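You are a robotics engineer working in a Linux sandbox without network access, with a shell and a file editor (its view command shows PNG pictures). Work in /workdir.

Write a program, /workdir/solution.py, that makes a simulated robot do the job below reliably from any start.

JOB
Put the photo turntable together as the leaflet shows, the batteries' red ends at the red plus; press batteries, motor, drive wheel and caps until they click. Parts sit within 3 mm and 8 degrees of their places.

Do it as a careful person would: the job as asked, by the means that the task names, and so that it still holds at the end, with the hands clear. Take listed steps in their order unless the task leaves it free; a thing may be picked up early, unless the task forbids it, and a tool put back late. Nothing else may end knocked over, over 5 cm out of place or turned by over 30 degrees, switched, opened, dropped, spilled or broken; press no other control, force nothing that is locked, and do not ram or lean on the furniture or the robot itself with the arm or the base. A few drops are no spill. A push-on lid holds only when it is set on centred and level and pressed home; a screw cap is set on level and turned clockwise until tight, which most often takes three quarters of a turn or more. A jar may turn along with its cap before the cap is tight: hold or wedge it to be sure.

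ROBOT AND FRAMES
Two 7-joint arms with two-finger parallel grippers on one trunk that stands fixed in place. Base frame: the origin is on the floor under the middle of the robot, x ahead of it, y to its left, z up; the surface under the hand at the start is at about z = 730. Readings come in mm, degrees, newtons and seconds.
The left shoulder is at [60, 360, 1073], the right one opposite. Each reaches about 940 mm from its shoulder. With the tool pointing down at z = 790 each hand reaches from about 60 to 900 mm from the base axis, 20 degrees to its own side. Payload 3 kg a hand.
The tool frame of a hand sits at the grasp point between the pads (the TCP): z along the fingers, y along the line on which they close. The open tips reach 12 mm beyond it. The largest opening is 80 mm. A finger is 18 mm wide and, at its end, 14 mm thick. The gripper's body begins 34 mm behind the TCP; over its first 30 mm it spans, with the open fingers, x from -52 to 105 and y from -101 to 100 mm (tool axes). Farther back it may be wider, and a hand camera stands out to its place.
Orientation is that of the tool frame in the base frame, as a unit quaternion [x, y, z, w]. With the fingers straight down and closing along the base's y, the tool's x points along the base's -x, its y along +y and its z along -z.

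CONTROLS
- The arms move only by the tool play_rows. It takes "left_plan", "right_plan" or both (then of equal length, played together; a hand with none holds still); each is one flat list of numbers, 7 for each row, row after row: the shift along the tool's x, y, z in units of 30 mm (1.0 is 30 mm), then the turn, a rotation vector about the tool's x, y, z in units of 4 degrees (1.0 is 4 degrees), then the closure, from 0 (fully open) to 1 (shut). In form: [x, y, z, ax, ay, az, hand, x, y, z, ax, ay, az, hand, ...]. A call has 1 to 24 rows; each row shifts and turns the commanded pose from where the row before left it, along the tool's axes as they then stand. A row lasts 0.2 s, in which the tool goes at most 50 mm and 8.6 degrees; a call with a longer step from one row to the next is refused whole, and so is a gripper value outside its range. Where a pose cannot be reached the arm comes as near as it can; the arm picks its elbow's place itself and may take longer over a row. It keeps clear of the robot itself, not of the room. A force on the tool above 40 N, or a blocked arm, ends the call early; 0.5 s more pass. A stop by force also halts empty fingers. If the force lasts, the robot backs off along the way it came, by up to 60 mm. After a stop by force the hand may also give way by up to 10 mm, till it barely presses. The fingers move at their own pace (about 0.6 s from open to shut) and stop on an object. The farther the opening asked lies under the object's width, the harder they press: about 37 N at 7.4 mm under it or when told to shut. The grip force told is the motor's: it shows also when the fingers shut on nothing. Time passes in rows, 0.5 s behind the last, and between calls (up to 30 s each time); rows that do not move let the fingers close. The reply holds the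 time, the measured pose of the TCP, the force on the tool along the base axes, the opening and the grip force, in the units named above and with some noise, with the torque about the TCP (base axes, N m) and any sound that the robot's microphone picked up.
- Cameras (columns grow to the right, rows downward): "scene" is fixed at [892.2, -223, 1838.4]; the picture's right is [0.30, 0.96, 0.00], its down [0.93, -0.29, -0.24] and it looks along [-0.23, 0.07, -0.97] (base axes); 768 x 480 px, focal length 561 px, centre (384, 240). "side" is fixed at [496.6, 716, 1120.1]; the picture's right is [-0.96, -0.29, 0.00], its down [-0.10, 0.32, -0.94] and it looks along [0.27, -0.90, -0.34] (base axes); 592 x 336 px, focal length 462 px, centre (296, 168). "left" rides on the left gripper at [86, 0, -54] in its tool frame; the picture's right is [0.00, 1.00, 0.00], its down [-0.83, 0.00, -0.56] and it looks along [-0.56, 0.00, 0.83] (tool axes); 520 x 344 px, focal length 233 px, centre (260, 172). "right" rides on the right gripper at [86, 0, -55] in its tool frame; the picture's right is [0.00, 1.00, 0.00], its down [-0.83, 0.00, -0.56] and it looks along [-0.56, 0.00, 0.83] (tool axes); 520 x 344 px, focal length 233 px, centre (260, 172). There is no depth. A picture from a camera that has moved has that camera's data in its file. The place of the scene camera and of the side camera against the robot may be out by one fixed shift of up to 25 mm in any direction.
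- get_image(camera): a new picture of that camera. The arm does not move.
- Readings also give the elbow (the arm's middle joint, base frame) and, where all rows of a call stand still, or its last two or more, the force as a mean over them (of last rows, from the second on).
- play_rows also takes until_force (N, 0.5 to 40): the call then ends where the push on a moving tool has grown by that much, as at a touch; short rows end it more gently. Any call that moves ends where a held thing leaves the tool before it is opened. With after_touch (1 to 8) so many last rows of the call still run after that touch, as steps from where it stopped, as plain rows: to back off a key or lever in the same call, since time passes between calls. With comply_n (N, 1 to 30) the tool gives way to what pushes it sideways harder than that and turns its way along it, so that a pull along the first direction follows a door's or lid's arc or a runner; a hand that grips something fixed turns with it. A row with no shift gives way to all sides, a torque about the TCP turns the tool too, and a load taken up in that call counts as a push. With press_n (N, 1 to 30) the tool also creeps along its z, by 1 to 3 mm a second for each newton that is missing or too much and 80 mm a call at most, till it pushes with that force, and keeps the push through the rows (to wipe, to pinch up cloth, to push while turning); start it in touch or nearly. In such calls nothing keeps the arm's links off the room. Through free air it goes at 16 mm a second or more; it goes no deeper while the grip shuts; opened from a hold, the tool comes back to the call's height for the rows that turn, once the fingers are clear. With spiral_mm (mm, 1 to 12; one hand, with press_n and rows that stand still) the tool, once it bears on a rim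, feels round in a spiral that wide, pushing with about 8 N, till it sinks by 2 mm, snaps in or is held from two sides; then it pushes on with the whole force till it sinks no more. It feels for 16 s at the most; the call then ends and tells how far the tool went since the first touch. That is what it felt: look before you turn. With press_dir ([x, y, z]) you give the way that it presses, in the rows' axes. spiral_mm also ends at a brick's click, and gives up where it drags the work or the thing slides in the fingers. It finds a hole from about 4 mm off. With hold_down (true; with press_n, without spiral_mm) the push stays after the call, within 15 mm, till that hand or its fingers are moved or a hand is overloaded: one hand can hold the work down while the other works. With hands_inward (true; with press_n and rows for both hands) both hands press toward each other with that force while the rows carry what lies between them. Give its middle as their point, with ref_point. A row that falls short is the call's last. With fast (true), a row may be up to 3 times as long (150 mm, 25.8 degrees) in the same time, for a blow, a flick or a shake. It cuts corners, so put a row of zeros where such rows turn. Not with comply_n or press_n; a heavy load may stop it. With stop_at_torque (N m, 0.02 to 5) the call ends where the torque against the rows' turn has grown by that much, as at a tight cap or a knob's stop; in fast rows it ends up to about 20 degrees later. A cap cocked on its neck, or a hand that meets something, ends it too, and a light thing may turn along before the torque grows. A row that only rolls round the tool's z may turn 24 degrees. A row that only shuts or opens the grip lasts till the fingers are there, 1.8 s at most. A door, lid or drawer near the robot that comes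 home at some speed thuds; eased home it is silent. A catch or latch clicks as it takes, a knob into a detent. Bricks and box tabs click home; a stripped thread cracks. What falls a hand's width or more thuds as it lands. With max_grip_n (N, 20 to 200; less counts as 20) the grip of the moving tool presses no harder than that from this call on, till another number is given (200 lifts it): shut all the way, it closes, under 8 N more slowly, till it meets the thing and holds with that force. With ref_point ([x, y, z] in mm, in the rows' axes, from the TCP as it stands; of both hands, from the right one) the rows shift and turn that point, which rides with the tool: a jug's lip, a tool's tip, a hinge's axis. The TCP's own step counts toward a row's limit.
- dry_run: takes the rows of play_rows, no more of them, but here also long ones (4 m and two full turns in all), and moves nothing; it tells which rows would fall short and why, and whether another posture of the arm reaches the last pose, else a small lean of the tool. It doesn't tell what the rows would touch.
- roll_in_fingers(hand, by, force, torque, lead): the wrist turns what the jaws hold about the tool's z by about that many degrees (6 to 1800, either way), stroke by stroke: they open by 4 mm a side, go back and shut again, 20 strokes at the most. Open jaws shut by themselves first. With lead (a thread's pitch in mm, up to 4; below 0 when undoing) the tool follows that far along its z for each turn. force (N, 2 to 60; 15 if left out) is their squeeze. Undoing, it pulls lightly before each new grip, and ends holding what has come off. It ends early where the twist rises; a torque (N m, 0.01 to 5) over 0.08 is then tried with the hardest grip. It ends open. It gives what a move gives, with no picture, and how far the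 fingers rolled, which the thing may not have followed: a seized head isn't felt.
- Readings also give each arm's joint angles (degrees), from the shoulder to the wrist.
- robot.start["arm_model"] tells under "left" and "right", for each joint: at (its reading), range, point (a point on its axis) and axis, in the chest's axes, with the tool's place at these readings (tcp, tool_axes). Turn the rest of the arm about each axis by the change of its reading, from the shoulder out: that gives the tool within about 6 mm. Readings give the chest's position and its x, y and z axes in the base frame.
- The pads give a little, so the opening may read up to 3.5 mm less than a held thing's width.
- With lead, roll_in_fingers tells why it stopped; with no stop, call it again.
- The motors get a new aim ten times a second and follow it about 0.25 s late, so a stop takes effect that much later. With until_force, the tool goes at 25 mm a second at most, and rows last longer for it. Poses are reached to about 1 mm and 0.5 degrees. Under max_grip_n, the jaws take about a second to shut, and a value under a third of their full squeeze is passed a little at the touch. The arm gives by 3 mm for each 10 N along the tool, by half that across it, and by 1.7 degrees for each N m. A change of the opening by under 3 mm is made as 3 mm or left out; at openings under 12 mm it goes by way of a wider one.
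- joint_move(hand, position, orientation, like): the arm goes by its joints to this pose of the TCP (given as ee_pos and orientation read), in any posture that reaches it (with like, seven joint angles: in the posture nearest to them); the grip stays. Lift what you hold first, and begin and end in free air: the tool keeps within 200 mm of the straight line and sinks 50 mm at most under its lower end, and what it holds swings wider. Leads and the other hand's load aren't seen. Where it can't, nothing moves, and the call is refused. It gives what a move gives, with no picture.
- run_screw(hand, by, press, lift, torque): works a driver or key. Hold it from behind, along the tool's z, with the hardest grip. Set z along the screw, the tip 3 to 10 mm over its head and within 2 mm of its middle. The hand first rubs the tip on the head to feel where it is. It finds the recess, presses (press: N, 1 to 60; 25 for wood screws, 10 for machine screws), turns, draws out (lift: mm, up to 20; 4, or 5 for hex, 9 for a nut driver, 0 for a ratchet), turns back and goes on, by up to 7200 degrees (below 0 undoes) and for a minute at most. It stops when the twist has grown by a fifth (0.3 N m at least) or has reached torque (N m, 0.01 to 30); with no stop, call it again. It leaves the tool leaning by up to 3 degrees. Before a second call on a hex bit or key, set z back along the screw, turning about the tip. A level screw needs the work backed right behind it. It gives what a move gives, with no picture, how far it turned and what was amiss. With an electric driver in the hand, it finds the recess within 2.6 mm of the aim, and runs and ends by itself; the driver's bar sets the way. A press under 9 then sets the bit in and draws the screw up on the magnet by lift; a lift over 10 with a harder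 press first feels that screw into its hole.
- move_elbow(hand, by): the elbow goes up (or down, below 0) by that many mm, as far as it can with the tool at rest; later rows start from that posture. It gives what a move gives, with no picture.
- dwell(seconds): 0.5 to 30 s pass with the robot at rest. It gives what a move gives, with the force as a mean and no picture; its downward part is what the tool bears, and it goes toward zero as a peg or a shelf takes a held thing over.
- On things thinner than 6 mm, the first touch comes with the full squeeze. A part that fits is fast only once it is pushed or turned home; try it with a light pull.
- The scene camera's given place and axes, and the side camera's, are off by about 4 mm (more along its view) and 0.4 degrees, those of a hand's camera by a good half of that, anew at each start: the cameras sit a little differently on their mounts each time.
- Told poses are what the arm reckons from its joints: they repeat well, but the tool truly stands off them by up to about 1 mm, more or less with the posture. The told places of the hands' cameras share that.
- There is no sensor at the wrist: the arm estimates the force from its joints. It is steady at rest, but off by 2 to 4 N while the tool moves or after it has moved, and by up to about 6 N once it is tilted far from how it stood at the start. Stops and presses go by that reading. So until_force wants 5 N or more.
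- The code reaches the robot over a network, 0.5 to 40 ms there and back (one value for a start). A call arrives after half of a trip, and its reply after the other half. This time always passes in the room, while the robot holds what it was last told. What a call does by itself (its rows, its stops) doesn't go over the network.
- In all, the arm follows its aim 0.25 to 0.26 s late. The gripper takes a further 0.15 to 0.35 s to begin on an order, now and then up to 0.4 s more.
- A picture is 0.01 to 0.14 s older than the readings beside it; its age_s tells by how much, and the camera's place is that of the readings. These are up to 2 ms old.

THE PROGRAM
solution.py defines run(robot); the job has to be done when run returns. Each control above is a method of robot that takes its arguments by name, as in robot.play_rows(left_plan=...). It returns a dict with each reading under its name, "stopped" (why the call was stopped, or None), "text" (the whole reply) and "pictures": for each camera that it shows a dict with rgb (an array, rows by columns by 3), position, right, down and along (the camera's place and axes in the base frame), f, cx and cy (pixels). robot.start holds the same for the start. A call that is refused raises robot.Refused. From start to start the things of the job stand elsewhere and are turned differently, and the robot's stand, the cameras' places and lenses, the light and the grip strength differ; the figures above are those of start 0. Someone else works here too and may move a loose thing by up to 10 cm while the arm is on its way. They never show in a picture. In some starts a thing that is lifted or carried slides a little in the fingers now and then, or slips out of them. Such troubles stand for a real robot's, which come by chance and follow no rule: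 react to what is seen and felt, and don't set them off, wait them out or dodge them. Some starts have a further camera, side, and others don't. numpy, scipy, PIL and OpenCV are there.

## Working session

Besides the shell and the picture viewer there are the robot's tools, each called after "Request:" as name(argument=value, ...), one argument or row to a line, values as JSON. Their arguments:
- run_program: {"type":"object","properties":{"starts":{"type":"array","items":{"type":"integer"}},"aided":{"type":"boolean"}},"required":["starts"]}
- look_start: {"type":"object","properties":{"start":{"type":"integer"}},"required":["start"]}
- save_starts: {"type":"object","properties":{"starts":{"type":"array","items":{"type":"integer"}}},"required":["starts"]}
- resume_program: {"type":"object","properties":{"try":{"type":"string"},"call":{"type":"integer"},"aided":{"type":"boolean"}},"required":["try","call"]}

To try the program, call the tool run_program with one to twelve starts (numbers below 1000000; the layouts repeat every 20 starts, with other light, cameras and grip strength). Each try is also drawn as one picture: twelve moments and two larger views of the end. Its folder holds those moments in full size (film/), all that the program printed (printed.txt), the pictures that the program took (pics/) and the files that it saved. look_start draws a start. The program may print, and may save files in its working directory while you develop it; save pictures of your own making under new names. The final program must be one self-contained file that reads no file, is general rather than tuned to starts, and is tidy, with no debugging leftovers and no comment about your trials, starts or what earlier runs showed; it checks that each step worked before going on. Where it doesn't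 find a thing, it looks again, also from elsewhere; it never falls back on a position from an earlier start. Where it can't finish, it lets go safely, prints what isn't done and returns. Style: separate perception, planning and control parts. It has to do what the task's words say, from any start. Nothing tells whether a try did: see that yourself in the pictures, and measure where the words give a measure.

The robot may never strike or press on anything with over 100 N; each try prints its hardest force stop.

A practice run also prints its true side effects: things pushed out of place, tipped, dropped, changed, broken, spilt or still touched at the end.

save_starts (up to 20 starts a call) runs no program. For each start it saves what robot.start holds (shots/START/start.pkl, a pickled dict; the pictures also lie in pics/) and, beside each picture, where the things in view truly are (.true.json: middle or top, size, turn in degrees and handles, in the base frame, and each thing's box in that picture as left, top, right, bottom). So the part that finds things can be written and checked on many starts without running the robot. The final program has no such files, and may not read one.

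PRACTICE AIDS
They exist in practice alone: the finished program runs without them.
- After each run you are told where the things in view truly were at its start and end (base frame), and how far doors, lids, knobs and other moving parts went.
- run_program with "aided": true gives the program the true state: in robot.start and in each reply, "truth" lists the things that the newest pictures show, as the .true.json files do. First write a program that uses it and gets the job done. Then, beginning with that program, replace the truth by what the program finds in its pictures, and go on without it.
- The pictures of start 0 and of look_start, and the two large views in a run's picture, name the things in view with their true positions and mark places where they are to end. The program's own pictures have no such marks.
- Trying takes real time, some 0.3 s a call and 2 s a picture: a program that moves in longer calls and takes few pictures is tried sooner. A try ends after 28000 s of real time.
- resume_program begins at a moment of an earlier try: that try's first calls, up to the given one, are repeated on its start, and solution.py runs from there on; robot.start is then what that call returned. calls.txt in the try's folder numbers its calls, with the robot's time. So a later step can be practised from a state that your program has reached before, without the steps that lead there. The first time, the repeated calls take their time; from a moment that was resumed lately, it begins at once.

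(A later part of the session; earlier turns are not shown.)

```bash
cd /workdir && cat src/00_head.py src/10_kit.py
```

```text
"""Assembles the photo turntable in the leaflet's order.

The right hand builds; the left hand brings over what lies beyond its reach.
Lengths are in mm, angles in degrees, and poses are 4x4 matrices in the base frame.
"""
import copy
import math
from collections import Counter
from dataclasses import dataclass, replace
from functools import cached_property
from itertools import chain, islice

import cv2
import numpy as np
from scipy.spatial.transform import Rotation


class Trouble(Exception):
    """A step did not work out."""


class Lost(Trouble):
    """A part has gone missing near a place."""

    def __init__(self, message, pose):
        super().__init__(message)
        self.place = pose[:3, 3]


# ----------------------------------------------------------------------------
# Geometry
# ----------------------------------------------------------------------------

UP = np.array([0.0, 0.0, 1.0])


def shift(x=0.0, y=0.0, z=0.0):
    pose = np.eye(4)
    pose[:3, 3] = x, y, z
    return pose


def turn(x=0.0, y=0.0, z=0.0):
    """The rotation with this rotation vector."""
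    pose = np.eye(4)
    pose[:3, :3] = cv2.Rodrigues(np.radians([x, y, z]))[0]
    return pose


def inverse(pose):
    result = np.eye(4)
    result[:3, :3] = pose[:3, :3].T
    result[:3, 3] = -pose[:3, :3].T @ pose[:3, 3]
    return result


def apply(pose, points):
    return np.asarray(points, float) @ pose[:3, :3].T + pose[:3, 3]


def placed(pose, position):
    """The same orientation at another position."""
    result = pose.copy()
    result[:3, 3] = position
    return result


def above(pose, height):
    return shift(z=height) @ pose


def turned(pose, rotation):
    """The pose turned about its own origin by a rotation given in base axes."""
    return placed(rotation @ pose, pose[:3, 3])


def rotation_vector(pose):
    return Rotation.from_matrix(pose[:3, :3]).as_rotvec(degrees=True)


def swing(source, target):
    """The shortest rotation that takes one unit vector to another."""
    axis = np.cross(source, target)
    sine = np.linalg.norm(axis)
    if sine < 1e-9:
        return np.eye(4) if source @ target > 0 else turn(x=180)
    return turn(*axis / sine * math.degrees(math.atan2(sine, source @ target)))


def angle_between(first, second):
    return math.degrees(math.atan2(np.linalg.norm(np.cross(first, second)), first @ second))


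def steepness(vector):
    """How far a direction is from level."""
    return abs(90.0 - angle_between(vector, UP))


def bearing(vector):
    return math.degrees(math.atan2(vector[1], vector[0]))


def wrap(angle):
    return (angle + 180.0) % 360.0 - 180.0


def gap(first, second):
    """The level distance between two poses."""
    return float(np.linalg.norm(first[:2, 3] - second[:2, 3]))


def nearest_on(path, pose):
    """The pose on a path of poses that is nearest to the given one."""
    def between(start, end, share):
        step = inverse(start) @ end
        return start @ shift(*share * step[:3, 3]) @ turn(*share * rotation_vector(step))

    def distance(other):
        step = inverse(other) @ pose
        return np.linalg.norm(step[:3, 3]) + 0.1 * np.linalg.norm(rotation_vector(step))

    return min((between(start, end, share) for start, end in zip(path, path[1:]) for share in np.linspace(0, 1, 21)),
               key=distance)


FINGERS_DOWN = turn(y=180)


def hand_axes(heading, lean=0.0):
    """The tool pointing down, its camera facing `heading`, the tips swung that way by `lean`."""
    return turn(z=heading) @ turn(y=-lean) @ FINGERS_DOWN


def heading_and_tilt(tool):
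    """Splits a tool's orientation into its heading and the rotation vector of its tilt."""
    tilt = swing(-UP, tool[:3, 2])
    return bearing(-(inverse(tilt) @ tool)[:3, 0]), rotation_vector(tilt)


# ----------------------------------------------------------------------------
# The kit: shapes of the parts and their places on the turntable's base
# ----------------------------------------------------------------------------

TABLE = 730.0
TRAY_FLOOR = TABLE + 5
WORK_AREA = (555.0, 925.0)  # in x, from the table's front edge to the foot of the leaflet
EDGE_SPACING = 2.5
SKIN = 0.15


def spread(low, high, spacing=EDGE_SPACING):
    count = max(1, round((high - low) / spacing))
    return low + (high - low) * (np.arange(count) + 0.5) / count


def slab_span(start, way, low, high):
    """The part of each ray that lies between two planes."""
    way = np.where(np.abs(way) < 1e-9, 1e-9, way)
    first, second = (low + SKIN - start) / way, (high - SKIN - start) / way
    return np.minimum(first, second), np.maximum(first, second)


def round_span(start, way, radius):
    """The part of each ray that lies within a radius of the z axis."""
    square = np.maximum((way[:, :2] ** 2).sum(1), 1e-9)
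    middle = -(start[:, :2] * way[:, :2]).sum(1) / square
    half = np.sqrt(np.maximum(middle ** 2 - ((start[:, :2] ** 2).sum(1) - radius ** 2) / square, 0.0))
    return middle - half, middle + half


class Tube:
    """A cylinder, perhaps bored, about the z axis of its frame.

    `edges` names those that show in a picture: t(op), b(ottom) and s(ides).
    """

    def __init__(self, radius, z, bore=0.0, frame=None, colour=None, edges="tbs"):
        self.radius, self.z, self.bore, self.colour, self.edges = radius, z, bore, colour, edges
        self.frame = np.eye(4) if frame is None else frame

    def creases(self):
        for name, height in zip("bt", self.z):
            for radius in (self.radius, self.bore):
                if name in self.edges and radius > 0:
                    angles = spread(0, 2 * np.pi, min(0.7, max(0.07, EDGE_SPACING / radius)))
                    cos, sin = np.cos(angles), np.sin(angles)
                    yield np.c_[radius * cos, radius * sin, 0 * cos + height], np.c_[-sin, cos, 0 * cos]

    def outlines(self, eye):
        distance = math.hypot(eye[0], eye[1])
        if "s" in self.edges and distance > self.radius:
            heights = spread(*self.z)
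            for sign in (-1, 1):
                angle = math.atan2(eye[1], eye[0]) + sign * math.acos(self.radius / distance)
                foot = self.radius * np.array([math.cos(angle), math.sin(angle), 0.0])
                yield foot + np.outer(heights, UP), np.tile(UP, (len(heights), 1))

    def core(self):
        angles = np.linspace(0, 2 * np.pi, 8, endpoint=False)
        radius = (self.radius + self.bore) / 2
        return np.array([[radius * math.cos(a), radius * math.sin(a), np.interp(t, (0, 1), self.z)]
                         for a in angles for t in (0.35, 0.8)])

    def hides(self, start, way):
        near, far = slab_span(start[:, 2], way[:, 2], *self.z)
        enter, leave = round_span(start, way, self.radius - SKIN)
        near, far = np.maximum(np.maximum(near, enter), 0.0), np.minimum(np.minimum(far, leave), 1.0)
        if not self.bore:
            return near < far
        enter, leave = round_span(start, way, self.bore + SKIN)
        return (near < far) & ~((enter <= near) & (far <= leave))

    def excess(self, points):
        """How far the points lie beyond its bounds, radially and along z."""
        radial = np.hypot(points[:, 0], points[:, 1])
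        radial = np.maximum(radial - self.radius, self.bore - radial if self.bore else -np.inf)
        return np.c_[radial, np.maximum(self.z[0] - points[:, 2], points[:, 2] - self.z[1])]


class Block:
    """A box along the axes of its frame; `edges` as for a tube."""

    def __init__(self, x, y, z, frame=None, colour=None, edges="tbs"):
        self.bounds, self.colour, self.edges = np.sort([x, y, z], axis=1).astype(float), colour, edges
        self.frame = np.eye(4) if frame is None else frame

    def creases(self):
        for along in range(3):
            steps = spread(*self.bounds[along], 1.4 * EDGE_SPACING)
            first, second = [axis for axis in range(3) if axis != along]
            for i, j in ((0, 0), (0, 1), (1, 0), (1, 1)):
                if ("s" if along == 2 else "bt"[j]) in self.edges and np.ptp(self.bounds[along]) > 2.5:
                    points = np.zeros((len(steps), 3))
                    points[:, along], points[:, first] = steps, self.bounds[first, i]
                    points[:, second] = self.bounds[second, j]
                    yield points, np.tile(np.eye(3)[along], (len(steps), 1))

    def outlines(self, eye):
        return ()

    def core(self):
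        shares = np.array([[a, b, c] for a in (0.3, 0.7) for b in (0.3, 0.7) for c in (0.3, 0.7)])
        return self.bounds[:, 0] + shares * np.ptp(self.bounds, axis=1)

    def hides(self, start, way):
        near, far = slab_span(start, way, self.bounds[:, 0], self.bounds[:, 1])
        return np.maximum(near.max(1), 0.0) < np.minimum(far.min(1), 1.0)

    def excess(self, points):
        return np.maximum(self.bounds[:, 0] - points, points - self.bounds[:, 1])


class Shape:
    """A rigid thing made of tubes and blocks."""

    def __init__(self, *solids):
        self.solids = [(solid, inverse(solid.frame)) for solid in solids]
        self.creases = [(apply(solid.frame, points), tangents @ solid.frame[:3, :3].T)
                        for solid in solids for points, tangents in solid.creases()]

    def edges(self, eye):
        """Points on the edges that an eye at this place sees, and the edges' directions."""
        found = self.creases + [(apply(solid.frame, points), tangents @ solid.frame[:3, :3].T)
                                for solid, back in self.solids
                                for points, tangents in solid.outlines(apply(back, eye))]
        points, tangents = (np.vstack(column) for column in zip(*found))
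        seen = ~self.hides(eye, points)
        return points[seen], tangents[seen]

    def colours(self, eye):
        """For each coloured solid, its colour and points that show it to this eye."""
        for solid, _ in self.solids:
            if solid.colour:
                points = apply(solid.frame, solid.core())
                yield solid.colour, points[~self.hides(eye, points, but=solid.colour)]

    def hides(self, eye, points, but=""):
        hidden = np.zeros(len(points), bool)
        for solid, back in self.solids:
            if solid.colour != but:
                start = apply(back, points)
                hidden |= solid.hides(start, apply(back, eye) - start)
        return hidden

    def mounted(self, pose, plain=False):
        """Its solids as parts of a larger shape; plain ones only hide what is behind them."""
        solids = [copy.copy(solid) for solid, _ in self.solids]
        for solid in solids:
            solid.frame = pose @ solid.frame
            if plain:
                solid.edges, solid.colour = "", None
        return solids

    def distance(self, points):
        """The least distance of any of the points from the shape; below 0 if one is inside."""
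        least = np.inf
        for solid, back in self.solids:
            excess = solid.excess(apply(back, points))
            least = min(least, (np.linalg.norm(np.maximum(excess, 0), axis=1) + np.minimum(excess.max(1), 0)).min())
        return least


def finger_shape(opening):
    """The two fingers in the tool frame, a little oversize."""
    inner = opening / 2
    return Shape(*[Block((-10.5, 10.5), (side * inner, side * (inner + thickness)), z, edges="")
                   for side in (-1, 1) for thickness, z in ((16, (-9, 13.5)), (28, (-45, -9)))])


def bump_shape(opening):
    """Whatever stops the finger tips from going lower, in the tool frame."""
    return Shape(*[Block((-9, 9), (side * opening / 2, side * (opening / 2 + 14)), (10, 35), edges="")
                   for side in (-1, 1)])


def rim_shape(length, width):
    """The rim of a tray, about its middle on the table."""
    walls = zip((length / 2, width / 2) * 2, (width / 2, length / 2) * 2, (0, 90, 180, 270))
    return Shape(*[Block((far - 6, far), (-wide, wide), (0, 11), frame=turn(z=angle), edges="")
                   for far, wide, angle in walls])


ALONG_X = turn(y=90)
BATTERY_BAYS = (32, -32)
FORKS = (30, 330, 90, 270, 150, 210)
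BASE_RIM = (Tube(94, (0, 23.8), bore=90.2, colour="dark", edges="tb"), Tube(90.2, (0, 12), edges="t"))


def base_shape():
    """The base: origin under the spindle, x away from the panel."""
    solids = [*BASE_RIM, Tube(5, (12, 55), edges="bs"), Tube(3.8, (55, 58), edges="t"),
              Tube(15.5, (12, 17.8), bore=12.35, frame=shift(y=-36), edges="tb"),
              Block((-134.8, -92.5), (-41.6, 41.6), (0, 11.8))]
    for side in (-1, 1):
        solids += [Tube(4.4, (12, 14.9), frame=shift(13 * side, 38), edges="tb"),
                   Tube(1.95, (14.9, 21.5), frame=shift(13 * side, 38), edges="s"),
                   Tube(2.8, (11.8, 20.5), frame=shift(-112, 21 * side), edges="s"),
                   Block((-5, 5), (-1.2, 1.2), (11, 12.2), frame=shift(32 * side, -7.9), edges="t"),
                   Block((-1.2, 1.2), (-5, 5), (11, 12.2), frame=shift(32 * side, -7.9), edges="t")]
        for end in (-1, 1):
            clip = shift(32 * side, 17 * end)
            solids += [Block((-7.7, 7.7), (-2.9, 2.9), (12, 15.5), frame=clip, edges="tb"),
                       Block((7.7, 10.5), (-2.9, 2.9), (12, 23.3), frame=clip),
                       Block((-7.7, -10.5), (-2.9, 2.9), (12, 23.3), frame=clip),
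                       Block((-4, 4), (26 * end, 28 * end), (12, 25.6), frame=shift(32 * side))]
    for angle in FORKS:
        for radius in (63, 79):
            fork = turn(z=angle) @ shift(radius)
            solids += [Block((-2, 2), (-7, 7), (12, 26.4), frame=fork, edges="bs"),
                       Block((-2, 2), (4, 7), (26.4, 34.9), frame=fork, edges="t"),
                       Block((-2, 2), (-4, -7), (26.4, 34.9), frame=fork, edges="t")]
    return Shape(*solids)


@dataclass(eq=False)
class Grip:
    """A way to take a part, in the part's frame."""
    point: tuple                 # between the finger tips
    width: float
    spin: float = 0.0            # the fingers close along y, turned by this about z
    margins: tuple = (6, 3.5)    # between the part and each open finger, best first


@dataclass(eq=False)
class Kind:
    """A kind of part. Its frame has z up when it is assembled."""
    name: str
    shape: Shape
    colour: str
    radius: float          # of its footprint
    grips: tuple = ()      # the first one is for building it in
    period: float = 0.0    # the turn about z that leaves it the same; 0 if round
    lying: bool = False    # a cylinder about x, which may roll
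    rest: float = 0.0      # height of its origin over the surface it lies on
    stand: float = 0.0     # how much higher the tray's rails hold it
    outline: Shape = None  # a round stand-in that is quicker to search for

    @cached_property
    def corners(self):
        return np.vstack([points for points, _ in self.shape.creases])

    @cached_property
    def middle(self):
        return (self.corners.min(0) + self.corners.max(0)) / 2

    @property
    def top(self):
        return self.corners[:, 2].max()

    def bottom(self, pose):
        return apply(pose, self.corners)[:, 2].min()

    def tilt(self, pose):
        return steepness(pose[:3, 0]) if self.lying else angle_between(pose[:3, 2], UP)

    def levelled(self, pose):
        return placed(turn(z=bearing(pose[:3, 0])), pose[:3, 3])


BASE = Kind("base", base_shape(), "dark", 94, period=360, outline=Shape(*BASE_RIM))
BATTERY = Kind("battery", Shape(Tube(7, (-24.8, 9.8), frame=ALONG_X, colour="blue"),
                                Tube(7, (9.8, 23.3), frame=ALONG_X, colour="red", edges="ts")),
               "blue", 26, (Grip((0, 0, -3.5), 14), Grip((0, 0, -3.5), 49.5, 90)), period=360, lying=True, rest=7.2)
MOTOR = Kind("motor", Shape(Tube(11.9, (0, 17.7), colour="steel"), Tube(1.9, (17.7, 25), edges="sb")),
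             "steel", 12, (Grip((2.5, 0, 7.5), 24),))
BOARD = Kind("circuit board", Shape(Block((-10, 10), (-18, 18), (0, 1.8), colour="green"),
                                    Block((-7.8, 7.8), (-6.8, 6.8), (1.8, 13.6), colour="green", edges="ts"),
                                    Tube(2.5, (1.3, 1.8), frame=shift(y=13), edges="t"),
                                    Tube(2.5, (1.3, 1.8), frame=shift(y=-13), edges="t")),
             "green", 21, (Grip((0, 0, 8), 14), Grip((0, 0, 7), 16, 90)), period=180)
DRIVE_WHEEL = Kind("drive wheel", Shape(Tube(13.2, (0, 8), bore=2.0, colour="yellow")),
                   "yellow", 13.2, (Grip((0, 0, 2), 26.4),))
ROLLER = Kind("roller", Shape(Tube(10.8, (-4.8, 4.8), frame=ALONG_X, colour="orange"),
                              Tube(2.5, (-13, 13), frame=ALONG_X)),
              "orange", 14, (Grip((0, 0, -6), 22), Grip((0, 0, 3.5), 10, 90)),
              period=180, lying=True, rest=10.9, stand=0.5)
BUSH = Kind("brass bush", Shape(Tube(11, (0, 21.8), bore=5.3, colour="brass")),
            "brass", 11, (Grip((0, 0, 14), 22), Grip((0, 0, 5), 22)))
BEARING = Kind("thrust bearing", Shape(Tube(16, (0, 6), bore=5.3, colour="steel")),
               "steel", 16, (Grip((0, 0, 1.2), 32),), stand=6)
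RED_CAP = Kind("red cap", Shape(Tube(8.9, (0, 12), colour="red")), "red", 9, (Grip((0, 0, 4), 18),))
GREY_CAP = Kind("grey cap", Shape(Tube(11.9, (0, 12.4), colour="pale")), "pale", 12, (Grip((0, 0, 4), 24),))
CARRIER_DISCS = (Tube(82, (8, 15.8), bore=50.2, colour="teal"), Tube(29, (8, 19.5), edges="bs", colour="teal"),
                 Tube(28.1, (19.5, 20.9), bore=5.2, edges="t", colour="teal"))
CARRIER = Kind("carrier wheel",
               Shape(*CARRIER_DISCS, *[Block((28, 51), (-7.1, 7.1), (8, 15.7), frame=turn(z=angle), colour="teal")
                                       for angle in (0, 120, 240)]),
               "teal", 82, (Grip((3, 0, 10), 58, margins=(3.5,)),), period=120, outline=Shape(*CARRIER_DISCS))
RING = Kind("platter ring", Shape(Tube(88, (0, 14), bore=30, colour="pale")),
            "pale", 88, (Grip((0, 58.3, 6), 59),), stand=7)
CENTRE_CAP = Kind("centre cap", Shape(Tube(29, (0, 8.9), colour="pale")),
                  "pale", 29, (Grip((0, 0, 4), 58), Grip((0, 0, 1.5), 58)))
PARTS = (BATTERY, MOTOR, BOARD, DRIVE_WHEEL, ROLLER, BUSH, BEARING, RED_CAP, GREY_CAP, CARRIER, RING, CENTRE_CAP)
BROAD = (CARRIER, RING)


@dataclass(eq=False)
class Step:
    """One part and its seat in the base's frame."""
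    kind: Kind
    seat: np.ndarray
    entry: float          # how far above its seat the part meets what guides it
    release: float = 0.0  # how far above its seat the fingers let it go
    clicks: bool = False


def leaflet(plus_sides=(-1, -1)):
    """The steps in the leaflet's order; `plus_sides` tell on which side of y each battery's plus lies."""
    return [*[Step(BATTERY, shift(x, 0, 23.2) @ turn(z=90 * side), 10, clicks=True)
              for x, side in zip(BATTERY_BAYS, plus_sides)],
            Step(MOTOR, shift(0, -36, 12), 6, clicks=True),
            Step(BOARD, shift(0, 38, 15) @ turn(z=90), 7.5, release=1),
            Step(DRIVE_WHEEL, shift(0, -36, 30.6), 7.4, clicks=True),
            *[Step(ROLLER, turn(z=angle) @ shift(71, 0, 29), 13, release=0.5) for angle in FORKS],
            Step(BUSH, shift(z=12), 46, release=3),
            Step(BEARING, shift(z=34), 24, release=0.5),
            Step(RED_CAP, shift(-112, -21, 12.5), 9, clicks=True),
            Step(GREY_CAP, shift(-112, 21, 12.5), 9, clicks=True),
            Step(CARRIER, shift(z=32), 18, release=0.5),
            Step(RING, shift(z=48), 5, release=0.5),
            Step(CENTRE_CAP, shift(z=55), 7, release=4.5, clicks=True)]
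```

```bash
cd /workdir && cat src/20_perception.py | head -520
```

```text
# ----------------------------------------------------------------------------
# Perception
# ----------------------------------------------------------------------------

# Hue range, saturation range and brightness range (as a share of the table's) of each colour.
COLOURS = {
    "red": ((-9, 13), (0.36, 1.0), (0.1, 9)), "orange": ((8, 36), (0.55, 1.0), (0.08, 9)),
    "brass": ((12, 62), (0.3, 1.0), (0.08, 9)), "yellow": ((36, 68), (0.35, 1.0), (0.2, 9)),
    "green": ((85, 162), (0.2, 1.0), (0.08, 9)), "teal": ((162, 200), (0.3, 1.0), (0.08, 9)),
    "blue": ((205, 250), (0.35, 1.0), (0.1, 9)), "pink": ((-55, -3), (0.17, 0.58), (0.15, 9)),
    "pale": ((0, 359.9), (0.0, 0.17), (0.4, 9)), "steel": ((0, 359.9), (0.0, 0.26), (0.2, 9)),
    "dark": ((0, 359.9), (0.0, 0.3), (0.0, 0.8)),
}
EDGE_NOISE = 0.6    # pixels
LEVEL = 0.01        # a spread that holds an angle fixed
WORTH_A_LOOK = 0.3  # likeness from afar
UNMISTAKABLE = 0.6  # likeness from afar that ends a search
CONVINCING = 0.45   # likeness from close by


def camera_pose(picture):
    pose = shift(*picture["position"])
    axes = np.column_stack([picture["right"], picture["down"], picture["along"]])
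    pose[:3, :3] = Rotation.from_matrix(axes).as_matrix()
    return pose


def table_colour(picture):
    """The colour of the bare table in a picture of the whole work place."""
    pixels = picture["rgb"][:picture["rgb"].shape[0] * 2 // 3].reshape(-1, 3).astype(float)
    high, low = pixels.max(1), pixels.min(1)
    plain = (high - low < 0.26 * high) & (pixels[:, 1] >= pixels[:, 2]) & (high > np.median(high)) & (high < 250)
    return np.median(pixels[plain] if plain.any() else pixels, axis=0)


@dataclass
class Camera:
    """A hand's camera: its pose in the tool frame, and the colour in which it shows the bare table."""
    mount: np.ndarray
    white: np.ndarray


class View:
    """A picture, with the camera's place and the things known to block its sight."""

    def __init__(self, picture, camera, tool, opening):
        self.camera, self.tool = camera, tool
        self.raw = picture, opening  # DEV
        self.focal, self.centre = picture["f"], np.array([picture["cx"], picture["cy"]])
        self.size = np.array(picture["rgb"].shape[1::-1])
        self.blockers = [(finger_shape(opening), tool)]
        self.rgb = cv2.GaussianBlur(picture["rgb"].astype(np.float32), (0, 0), 0.5)
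        self.tones = 255.0 * (self.rgb / 255.0) ** 0.7
        balanced = np.minimum(self.rgb / camera.white, 255.0 / camera.white.max())
        self.hsv = cv2.cvtColor(balanced.astype(np.float32), cv2.COLOR_RGB2HSV)
        self.masks = {}
        self.grain, self.directions = self.edge_directions()

    @property
    def pose(self):
        return self.tool @ self.camera.mount

    @property
    def eye(self):
        return self.pose[:3, 3]

    def edge_directions(self):
        """The picture's grain, and per pixel the doubled angle of its edge as a vector of length up to 1."""
        across, down = (cv2.Sobel(self.tones, cv2.CV_32F, *axis, scale=0.125) for axis in ((1, 0), (0, 1)))
        xx, yy, xy = (cv2.GaussianBlur(m.sum(2), (0, 0), 0.8) for m in (across ** 2, down ** 2, across * down))
        grain = math.sqrt(np.percentile(xx + yy, 35))
        return grain, np.dstack([xx - yy, 2 * xy]) / (xx + yy + (2.5 + 1.5 * grain) ** 2)[..., None]

    def mask(self, colour):
        if colour not in self.masks:
            (first, last), saturation, value = COLOURS[colour]
            self.masks[colour] = (((self.hsv[..., 0] - first) % 360 <= last - first)
                                  & (self.hsv[..., 1] >= saturation[0]) & (self.hsv[..., 1] <= saturation[1])
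                                  & (self.hsv[..., 2] >= value[0]) & (self.hsv[..., 2] <= value[1]))
        return self.masks[colour]

    def near(self, colour):
        return cv2.dilate(self.mask(colour).astype(np.uint8), np.ones((3, 3))) > 0

    def project(self, points):
        local = apply(inverse(self.pose), points)
        return self.centre + self.focal * local[..., :2] / np.maximum(local[..., 2:], 1.0)

    def inside(self, pixels, margin=3):
        return ((pixels >= margin) & (pixels < self.size - margin)).all(-1)

    def sample(self, image, pixels):
        columns, rows = np.moveaxis(np.clip(pixels, 0, self.size - 1).astype(int), -1, 0)
        return image[rows, columns]

    def sample_shifted(self, image, points, shifts):
        """One row for each shift of what an image has at the points; zero beyond its border."""
        back = inverse(self.pose)
        local, moved = apply(back, points).astype(np.float32), (shifts @ back[:3, :3].T).astype(np.float32)
        scale = np.float32(self.focal) / np.maximum(local[:, 2] + moved[:, 2:], 1)
        columns, rows = ((local[:, axis] + moved[:, axis, None]) * scale + np.float32(self.centre[axis] - 0.5)
                         for axis in (0, 1))
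        return cv2.remap(image, columns, rows, cv2.INTER_NEAREST)

    def sees(self, points, blockers=()):
        seen = self.inside(self.project(points))
        for shape, pose in (*self.blockers, *blockers):
            back = inverse(pose)
            seen &= ~shape.hides(apply(back, self.eye), apply(back, points))
        return seen

    def edges(self, shape, pose, blockers=()):
        """The shape's edge points and directions that show in this picture, in the shape's frame."""
        points, tangents = shape.edges(apply(inverse(pose), self.eye))
        rays = apply(pose, points) - self.eye
        across = np.linalg.norm(np.cross(rays, tangents @ pose[:3, :3].T), axis=1) > 0.25 * np.linalg.norm(rays, axis=1)
        seen = across & self.sees(apply(pose, points), blockers)
        return points[seen], tangents[seen]

    def normals(self, points, tangents):
        step = self.project(points + 0.1 * tangents) - self.project(points)
        return np.c_[step[:, 1], -step[:, 0]] / (np.linalg.norm(step, axis=1, keepdims=True) + 1e-9)

    def nearest_edges(self, pixels, normals, reach):
        """For each pixel, how far along its normal the picture's edge lies, and how far to trust that."""
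        offsets = np.arange(-reach - 1.0, reach + 1.01, 0.5)
        profile = 0.0
        for aside in (-1, 0, 1):
            spots = pixels + aside * normals[:, ::-1] * (-1, 1) - 0.5
            grid = (spots[:, None] + offsets[:, None] * normals[:, None]).astype(np.float32)
            profile = profile + cv2.remap(self.tones, grid, None, cv2.INTER_LINEAR,
                                          borderMode=cv2.BORDER_REPLICATE) / 3
        slope = np.linalg.norm(profile[:, 2:] - profile[:, :-2], axis=2)
        before, here, after, offsets = slope[:, :-2], slope[:, 1:-1], slope[:, 2:], offsets[2:-2]
        merit = ((here >= before) & (here > after)) * np.sqrt(here) * np.exp(-(offsets / reach) ** 2)
        best = np.arange(len(pixels)), merit.argmax(1)
        bend = np.minimum(before[best] - 2 * here[best] + after[best], -1e-6)
        found = (merit[best] > 0) & (here[best] > 2.0 + self.grain)
        offset = offsets[best[1]] + 0.25 * (before[best] - after[best]) / bend
        return np.where(found, offset, 0.0), found * np.minimum(here[best] / 25.0, 1.0)

    def measure(self, points, tangents, reach):
        """Edge misfits in pixels, their weights, and their rates of change as the points move."""
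        pixels, normals = self.project(points), self.normals(points, tangents)
        offsets, weights = self.nearest_edges(pixels, normals, reach)
        depth = apply(inverse(self.pose), points)[:, 2:]
        rates = np.c_[self.focal * normals, -((pixels - self.centre) * normals).sum(1)] / depth
        return -offsets, weights, rates @ self.pose[:3, :3].T


def robust_step(rates, misfits, weights, spreads, offsets, scale):
    """The change of the unknowns that best removes the misfits, keeping each near its prior."""
    prior = 1.0 / np.asarray(spreads, float) ** 2
    step = np.zeros(len(prior))
    for _ in range(6):
        trust = weights / (1.0 + ((misfits + rates @ step) / scale) ** 2) / EDGE_NOISE ** 2
        step = -np.linalg.solve((rates.T * trust) @ rates + np.diag(prior),
                                rates.T @ (trust * misfits) + prior * offsets)
    return step


def motion_rates(points, rates, frame):
    """How misfits change as the points shift along and turn about the axes of a frame."""
    return np.c_[rates @ frame[:3, :3], np.radians(np.cross(points - frame[:3, 3], rates)) @ frame[:3, :3]]


def fit(shape, pose, views, spreads, axes=None, blockers=(), reaches=(5, 3, 2, 1.5)):
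    """Moves a shape onto its edges in the views.

    `spreads` tell how far it may be off along and about the `axes` (by default the base frame's).
    """
    axes = np.eye(4) if axes is None else axes
    moved = np.zeros(6)
    for index, reach in enumerate(reaches):
        if index % 2 == 0:
            edges = [(view, *view.edges(shape, pose, blockers)) for view in views]
        frame, rows = placed(axes, pose[:3, 3]), []
        for view, points, tangents in edges:
            if len(points):
                points = apply(pose, points)
                misfits, weights, rates = view.measure(points, tangents @ pose[:3, :3].T, reach)
                rows.append((motion_rates(points, rates, frame), misfits, weights))
        if not rows:
            break
        step = robust_step(*map(np.concatenate, zip(*rows)), spreads, moved, 0.3 * reach)
        moved += step
        pose = frame @ shift(*step[:3]) @ turn(*step[3:]) @ inverse(frame) @ pose
    return pose


def edge_match(shape, pose, view, blockers=()):
    """From 0 to 1, how much of the shape's edges the picture shows at this pose."""
    points, tangents = view.edges(shape, pose, blockers)
    if len(points) < 8:
        return 0.0
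    points, tangents = apply(pose, points), tangents @ pose[:3, :3].T
    misfits, weights, _ = view.measure(points, tangents, 2.5)
    aligned = (view.sample(view.directions, view.project(points)) * doubled(view.normals(points, tangents))).sum(1)
    return float(np.mean((weights > 0) * np.exp(-(misfits / 1.2) ** 2) * np.clip(2 * aligned, 0, 1)))


def colour_match(shape, pose, view, blockers=()):
    """From 0 to 1, how much of the shape's surface has its colour in the picture."""
    shares = []
    for colour, probes in shape.colours(apply(inverse(pose), view.eye)):
        probes = apply(pose, probes)
        shares += list(view.sample(view.mask(colour), view.project(probes[view.sees(probes, blockers)])))
    return float(np.mean(shares)) if shares else 1.0


def likeness(shape, pose, view, blockers=()):
    return edge_match(shape, pose, view, blockers) * min(1.0, 1.6 * colour_match(shape, pose, view, blockers))


def presence(shape, pose, view, blockers=()):
    """As `likeness`, but for close views, in which the hand's shadow takes much of the colour away."""
    return edge_match(shape, pose, view, blockers) * min(1.0, 5 * colour_match(shape, pose, view, blockers))


def doubled(normals):
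    return np.c_[normals[:, 0] ** 2 - normals[:, 1] ** 2, 2 * normals[:, 0] * normals[:, 1]]


def sweep(shape, pose, view, shifts, blockers=()):
    """A rough likeness of the shape for each of these shifts of its pose."""
    eye = apply(inverse(pose), view.eye)
    points, tangents = view.edges(shape, pose, blockers)
    if len(points) < 8:
        return np.zeros(len(shifts))
    keep = np.linspace(0, len(points) - 1, min(len(points), 120)).astype(int)
    points, tangents = apply(pose, points[keep]), tangents[keep] @ pose[:3, :3].T
    expected = doubled(view.normals(points, tangents)).astype(np.float32).ravel() / len(points)
    scores = view.sample_shifted(view.directions, points, shifts).reshape(len(shifts), -1) @ expected
    shares = [view.sample_shifted(view.mask(colour).view(np.uint8), apply(pose, probes), shifts)
              for colour, probes in shape.colours(eye) if len(probes)]
    return scores * np.minimum(1.0, 0.1 + 1.6 * np.hstack(shares).mean(1)) if shares else scores


def level_grid(half, step):
    ticks = np.arange(-half, half + 1e-6, step)
    return np.stack(np.meshgrid(ticks, ticks, 0.0, indexing="ij"), axis=-1).reshape(-1, 3)


def pixel_size(view, pose):
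    return (apply(inverse(view.pose), pose[:3, 3])[2]) / view.focal


def track(kind, pose, view, span, spin=0.0, blockers=()):
    """The pose within `span` mm and `spin` degrees of the given one at which a thing shows best."""
    step = max(1.5 * pixel_size(view, pose), span / 14.0)
    shifts = level_grid(span, step) if span else np.zeros((1, 3))
    turn_step = min(15.0, math.degrees(2 * step / kind.radius))
    count = round(spin / turn_step) if kind.period else 0
    best = (-1.0, pose)
    for angle in np.arange(-count, count + 1) * turn_step:
        trial = turned(pose, turn(z=angle))
        scores = sweep(kind.shape, trial, view, shifts, blockers)
        if scores.max() > best[0]:
            best = (scores.max(), shift(*shifts[scores.argmax()]) @ trial)
    return best[1]


def lock_on(kind, pose, view):
    """Where a thing seems to be to a camera whose place is known only roughly."""
    trials = [fit(kind.shape, track(kind, above(pose, height), view, 16), [view], (5, 5, 5, LEVEL, LEVEL, 2))
              for height in (-8, -4, 0, 4, 8)]
    return max(trials, key=lambda trial: edge_match(kind.shape, trial, view))


def calibrate(camera, kind, pose, views, spreads):
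    """Finds how the camera sits on the hand from views of one thing; returns that thing's pose."""
    spreads = np.r_[spreads, 3, 3, 5, [0.3] * 3, [0.04] * 3 * len(views)]
    moved = np.concatenate([np.zeros(12)] + [(lock_on(kind, pose, view) - pose)[:3, 3] for view in views])
    for reach in (4, 4, 3, 3, 2, 1.5, 1.5):
        rows = []
        for index, view in enumerate(views):
            own = slice(12 + 3 * index, 15 + 3 * index)
            seen = shift(*moved[own]) @ pose
            points, tangents = view.edges(kind.shape, seen)
            if len(points):
                points = apply(seen, points)
                misfits, weights, rates = view.measure(points, tangents @ pose[:3, :3].T, reach)
                block = np.zeros((len(points), len(spreads)))
                block[:, :6] = motion_rates(points, rates, shift(*pose[:3, 3]))
                block[:, 6:12], block[:, own] = -motion_rates(points, rates, view.pose), rates
                rows.append((block, misfits, weights))
        if not rows:
            break
        step = robust_step(*map(np.concatenate, zip(*rows)), spreads, moved, 0.3 * reach)
        moved += step
        pose = shift(*step[:3]) @ turned(pose, turn(*step[3:6]))
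        camera.mount = camera.mount @ shift(*step[6:9]) @ turn(*step[9:12])
    return pose


@dataclass(eq=False)
class Sighting:
    kind: Kind
    pose: np.ndarray
    likeness: float
    askew: bool = False  # it does not rest level on the table or a tray


def strongest_peaks(kind, views, centres, attitudes, places, per_place=1):
    """The poses, among these places and attitudes, at which a kind of thing shows best in all the views."""
    shape, peaks = kind.outline or kind.shape, []
    tiles = np.floor(centres / (60.0, 60.0, 500 / kind.radius)).astype(int) @ (10 ** 6, 10 ** 3, 1)
    for tile in np.unique(tiles):
        spots = centres[tiles == tile]
        middle = spots.mean(0)
        spots = spots[np.argsort(np.abs(spots[:, 2] - middle[2]), kind="stable")]
        rays = [np.unique(np.floor(view.project(spots) / 1.5) @ (1, 1000), return_index=True, return_inverse=True)[1:]
                for view in views]
        for attitude in attitudes:
            scores = [np.maximum(0.0, sweep(shape, shift(*middle) @ attitude, view, spots[distinct] - middle))[same]
                      for view, (distinct, same) in zip(views, rays)]
            scores = np.prod(scores, axis=0) ** (1 / len(views))
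            peaks += [(scores[index], spots[index], attitude) for index in np.argsort(-scores)[:12]
                      if scores[index] > 0.15]
    groups = []
    for _, spot, attitude in sorted(peaks, key=lambda peak: -peak[0]):
        group = next((group for group in groups if np.linalg.norm((spot - group[0][0])[:2]) < 0.8 * kind.radius), None)
        if group is None:
            if len(groups) < places:
                groups.append([(spot, attitude)])
        elif len(group) < per_place and all(attitude is not other for _, other in group):
            group.append((spot, attitude))
    return [shift(*spot) @ attitude for group in groups for spot, attitude in group]


def coloured_places(kind, view, centres, attitude):
    """The places at which a thing in this attitude would mostly cover its own colour."""
    probes = [(kind.colour, attitude[:3, 3])]
    if kind.outline or not kind.period:
        probes = [(colour, probe) for colour, points in (kind.outline or kind.shape).colours(500 * UP)
                  for probe in apply(attitude, points[1::2])]
    pixels = [(colour, view.project(centres + probe)) for colour, probe in probes]
    hits = [view.inside(spots) & view.sample(view.near(colour), spots) for colour, spots in pixels]
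    return centres[np.mean(hits, axis=0) >= 0.5]


def search(kind, view, centres):
    """Sightings of a kind of thing that rests level, among places on a level grid."""
    resting = shift(z=kind.rest)
    angles = np.arange(0, kind.period, 15.0) if kind.period and not kind.outline else [0.0]
    sightings = []
    for pose in strongest_peaks(kind, [view], coloured_places(kind, view, centres, resting),
                                [turn(z=angle) @ resting for angle in angles], 10):
        if kind.outline:
            pose = fit(kind.outline, pose, [view], (5, 5, 4, LEVEL, LEVEL, LEVEL))
            if likeness(kind.outline, pose, view) < WORTH_A_LOOK:
                continue
            pose = track(kind, pose, view, 0.0, kind.period / 2)
        pose = fit(kind.shape, pose, [view], (5, 5, 3, LEVEL, LEVEL, 10 if kind.period else LEVEL), reaches=(3, 2, 1.5))
        sightings.append(Sighting(kind, pose, likeness(kind.shape, pose, view)))
    return sightings


def fallen_attitudes(kind):
    """The ways in which a fallen part may lie, about its middle."""
    spins = np.arange(0, kind.period, 180 if kind.lying else 15) if kind.period and not kind.outline else (0,)
    attitudes = []
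    for tilt in (0, 7, 14, 21) if kind in BROAD else (0, 22, 45, 68, 90):
        girth = math.cos(math.radians(tilt)) if kind.lying else math.sin(math.radians(tilt))
        count = max(1, round(girth * (40 if kind in BROAD else 24 if kind.lying else 16)))
        attitudes += [turn(z=360 * index / count) @ turn(y=tilt) @ turn(z=spin) @ shift(*-kind.middle)
                      for index in range(count // 2 if kind.lying and not tilt else count) for spin in spins]
    return attitudes


def eventful_places(kind, view, centres):
    """The places round which a view shows both edges and the part's colour."""
    if kind in BROAD:
        return coloured_places(kind, view, centres, shift(*-kind.middle))
    size = max(1, round(1.4 * kind.radius * view.focal / np.linalg.norm(centres.mean(0) - view.eye)))
    edges = cv2.blur(np.linalg.norm(view.directions, axis=2), (2 * size, 2 * size))
    colour = cv2.blur(view.mask(kind.colour).astype(np.float32), (size, size))
    pixels = view.project(centres)
    return centres[view.inside(pixels) & (view.sample(edges, pixels) > 1 / size) & (view.sample(colour, pixels) > 0.12)]


def hunt(kind, views, place, span, blockers):
    """Sightings of a part that may lie anyhow, and on anything, near a place that the views show."""
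    step = 3.0 if kind in BROAD else 2.0
    centres = np.vstack([level_grid(span, step) + (*place[:2], TABLE + height) for height in np.arange(3, 66, step)])
    centres = centres[(centres[:, 0] > WORK_AREA[0]) & (centres[:, 0] < WORK_AREA[1] + 10)]
    for view in views:
        centres = eventful_places(kind, view, centres) if len(centres) else centres
    for pose in strongest_peaks(kind, views, centres, fallen_attitudes(kind), 10, 6):
        pose = fit(kind.outline or kind.shape, pose, views, (3, 3, 3, 10, 10, 10), blockers=blockers,
                   reaches=(3, 2.5, 2, 1.5))
        if kind.outline:
            pose = max((pose @ turn(z=spin) for spin in np.arange(0, kind.period, 4)),
                       key=lambda trial: edge_match(kind.shape, trial, views[0]))
        if kind.lying:
            pose = pose @ turn(x=math.degrees(math.atan2(-pose[2, 1], pose[2, 2])))
        shown = [len(view.edges(kind.shape, pose, blockers)[0]) / max(1, len(view.edges(kind.shape, pose)[0]))
                 for view in views]
        score = math.sqrt(np.prod([likeness(kind.shape, pose, view, blockers) for view in views]))
        if kind.bottom(pose) > TABLE - 3:
            yield settled(Sighting(kind, pose, score * min(1.0, 1.5 * np.mean(shown)), askew=True))


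def resting_height(kind, pose):
    """The height at which a part would rest on the table, a tray or its rails, whichever is nearest."""
    levels = np.array([TABLE, TRAY_FLOOR, TRAY_FLOOR + kind.stand]) + kind.rest
    return levels[np.abs(levels - pose[2, 3]).argmin()]


def settled(part):
    """Takes a part that is nearly level, and nearly at a resting height, to rest there."""
    if part.kind.tilt(part.pose) < 7 and abs(resting_height(part.kind, part.pose) - part.pose[2, 3]) < 2.2:
        return Sighting(part.kind, part.pose if part.kind in BROAD else part.kind.levelled(part.pose), part.likeness)
    return part


def refine(part, pose, views, blockers):
    """The pose of a loose part that lies about here; broad parts may always lie a little aslant."""
    def fitted(start, height):
        tilt = 3.0 if kind in BROAD or part.askew else LEVEL
        spreads = (4, 4, height, tilt, tilt, 8 if kind.period else 3 if part.askew else LEVEL)
        return fit(kind.shape, start, views, spreads, blockers=blockers, reaches=(4, 3, 2, 1.5))

    kind = part.kind
    pose = fitted(pose, 0.3 if part.askew else 3.0)
    level = resting_height(kind, pose)
    if part.askew or len(views) < 2 or abs(level - pose[2, 3]) > 2.2 or kind.tilt(pose) > 1.5:
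        return pose
    log('   free z', pose[2, 3] - level)  # DEV
    return fitted(placed(pose, (*pose[:2, 3], level)), 0.02)


def refine_held(kind, hold, view, blockers):
    """A held part's pose in the tool frame, and whether it still sits about as it was taken."""
    def settle(start, sink, pitch):
        spreads = (0.05, 0.5, sink, 0.1, pitch, 0.3 if kind.period else LEVEL)
        pose = fit(kind.shape, start, [view], spreads, axes=view.tool, blockers=blockers, reaches=(4, 3, 2, 1.5))
        return inverse(view.tool) @ pose, presence(kind.shape, pose, view, blockers)

    kept, kept_score = settle(view.tool @ hold, 1, 0.2)
    sinks = np.outer(np.arange(-1, 12, 0.5), view.tool[:3, 2])
    pitched = [view.tool @ placed(turn(y=pitch) @ hold, hold[:3, 3]) for pitch in range(-30, 31, 3)]
    scores = np.array([sweep(kind.shape, pose, view, sinks, blockers) for pose in pitched])
    row, column = np.unravel_index(scores.argmax(), scores.shape)
    slid, slid_score = settle(shift(*sinks[column]) @ pitched[row], 3, 5)
    log('   held', kept[:3, 3] - hold[:3, 3], kept_score, '| slid', slid[2, 3] - hold[2, 3], rotation_vector(slid @ inverse(hold))[1], slid_score)  # DEV
    sunk, pitch = slid[2, 3] - hold[2, 3], rotation_vector(slid @ inverse(hold))[1]
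    if sunk > -1 and (sunk > 2.2 or abs(pitch) > 4) and slid_score > kept_score + 0.15:
        return slid, False
    return kept, kept_score >= WORTH_A_LOOK and abs(kept[2, 3] - hold[2, 3]) < 2.2


def in_work_area(places):
    return (places[:, 0] > WORK_AREA[0]) & (places[:, 0] < WORK_AREA[1] - 25)


def places_in_view(view, height, step=2.5):
    """A level grid of the places that a view shows well."""
    centres = level_grid(340, step) + (view.eye[0] + 120, view.eye[1], height)
    pixels = view.project(centres)
    steep = np.linalg.norm((centres - view.eye)[:, :2], axis=1) < 1.6 * (view.eye[2] - height)
    return centres[view.inside(pixels) & steep & in_work_area(centres)]


class Bench:
    """What is known of the work place: the base, the parts built in, and the loose parts."""

    def __init__(self):
        self.base = None
        self.whole = BASE  # the turntable as far as it is built
        self.built = []
        self.loose = []
        self.rims = []     # of the trays, as (shape, pose)
        self.bumps = []    # unknown things that the fingers have met, as (shape, pose)
        self.bare = None   # free places, as `bare_places` gives them
        self.refuted = []  # sightings that came to nothing

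    def add(self, step):
        """Records a part as built in. Broad parts hide the base and become its landmarks."""
        self.built.append(step)
        small = [solid for step in self.built if step.kind not in BROAD
                 for solid in step.kind.shape.mounted(step.seat, plain=True)]
        broad = [solid for step in self.built if step.kind in BROAD
                 for solid in (step.kind.outline or step.kind.shape).mounted(step.seat)]
        self.whole = replace(BASE, shape=Shape(*BASE.shape.mounted(np.eye(4)), *small, *broad),
                             outline=Shape(*BASE_RIM, *broad))

    def turntable(self):
        return [(self.whole.shape, self.base)]

    def obstacles(self, but=None):
        return self.turntable() + [(part.kind.shape, part.pose) for part in self.loose if part is not but]

    def in_the_way(self, part):
        return self.obstacles(but=part) + self.rims + self.bumps

    def best(self, kind):
        return max((part for part in self.loose if part.kind is kind), key=lambda part: part.likeness, default=None)

    def forget(self, part):
        self.loose = [other for other in self.loose if other is not part]

    def refute(self, part):
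        self.forget(part)
        self.refuted.append(part)

    def on_base(self, pose):
        x, y, _ = apply(inverse(self.base), pose[:3, 3])
        return math.hypot(x, y) < BASE.radius or (-135 < x < 0 and abs(y) < 42)

    def note(self, sightings):
        """Adds sightings; where two claim one place, or the kit has no more such, the most convincing stay."""
        kept = []
        missing = Counter(step.kind for step in leaflet()[len(self.built):])
        for part in sorted(self.loose + sightings, key=lambda part: -part.likeness):
            if part.likeness >= WORTH_A_LOOK and missing[part.kind] and all(
                    gap(part.pose, other.pose) > 0.95 * max(part.kind.radius, other.kind.radius) for other in kept):
                kept.append(part)
                missing[part.kind] -= 1
        self.loose = kept
```

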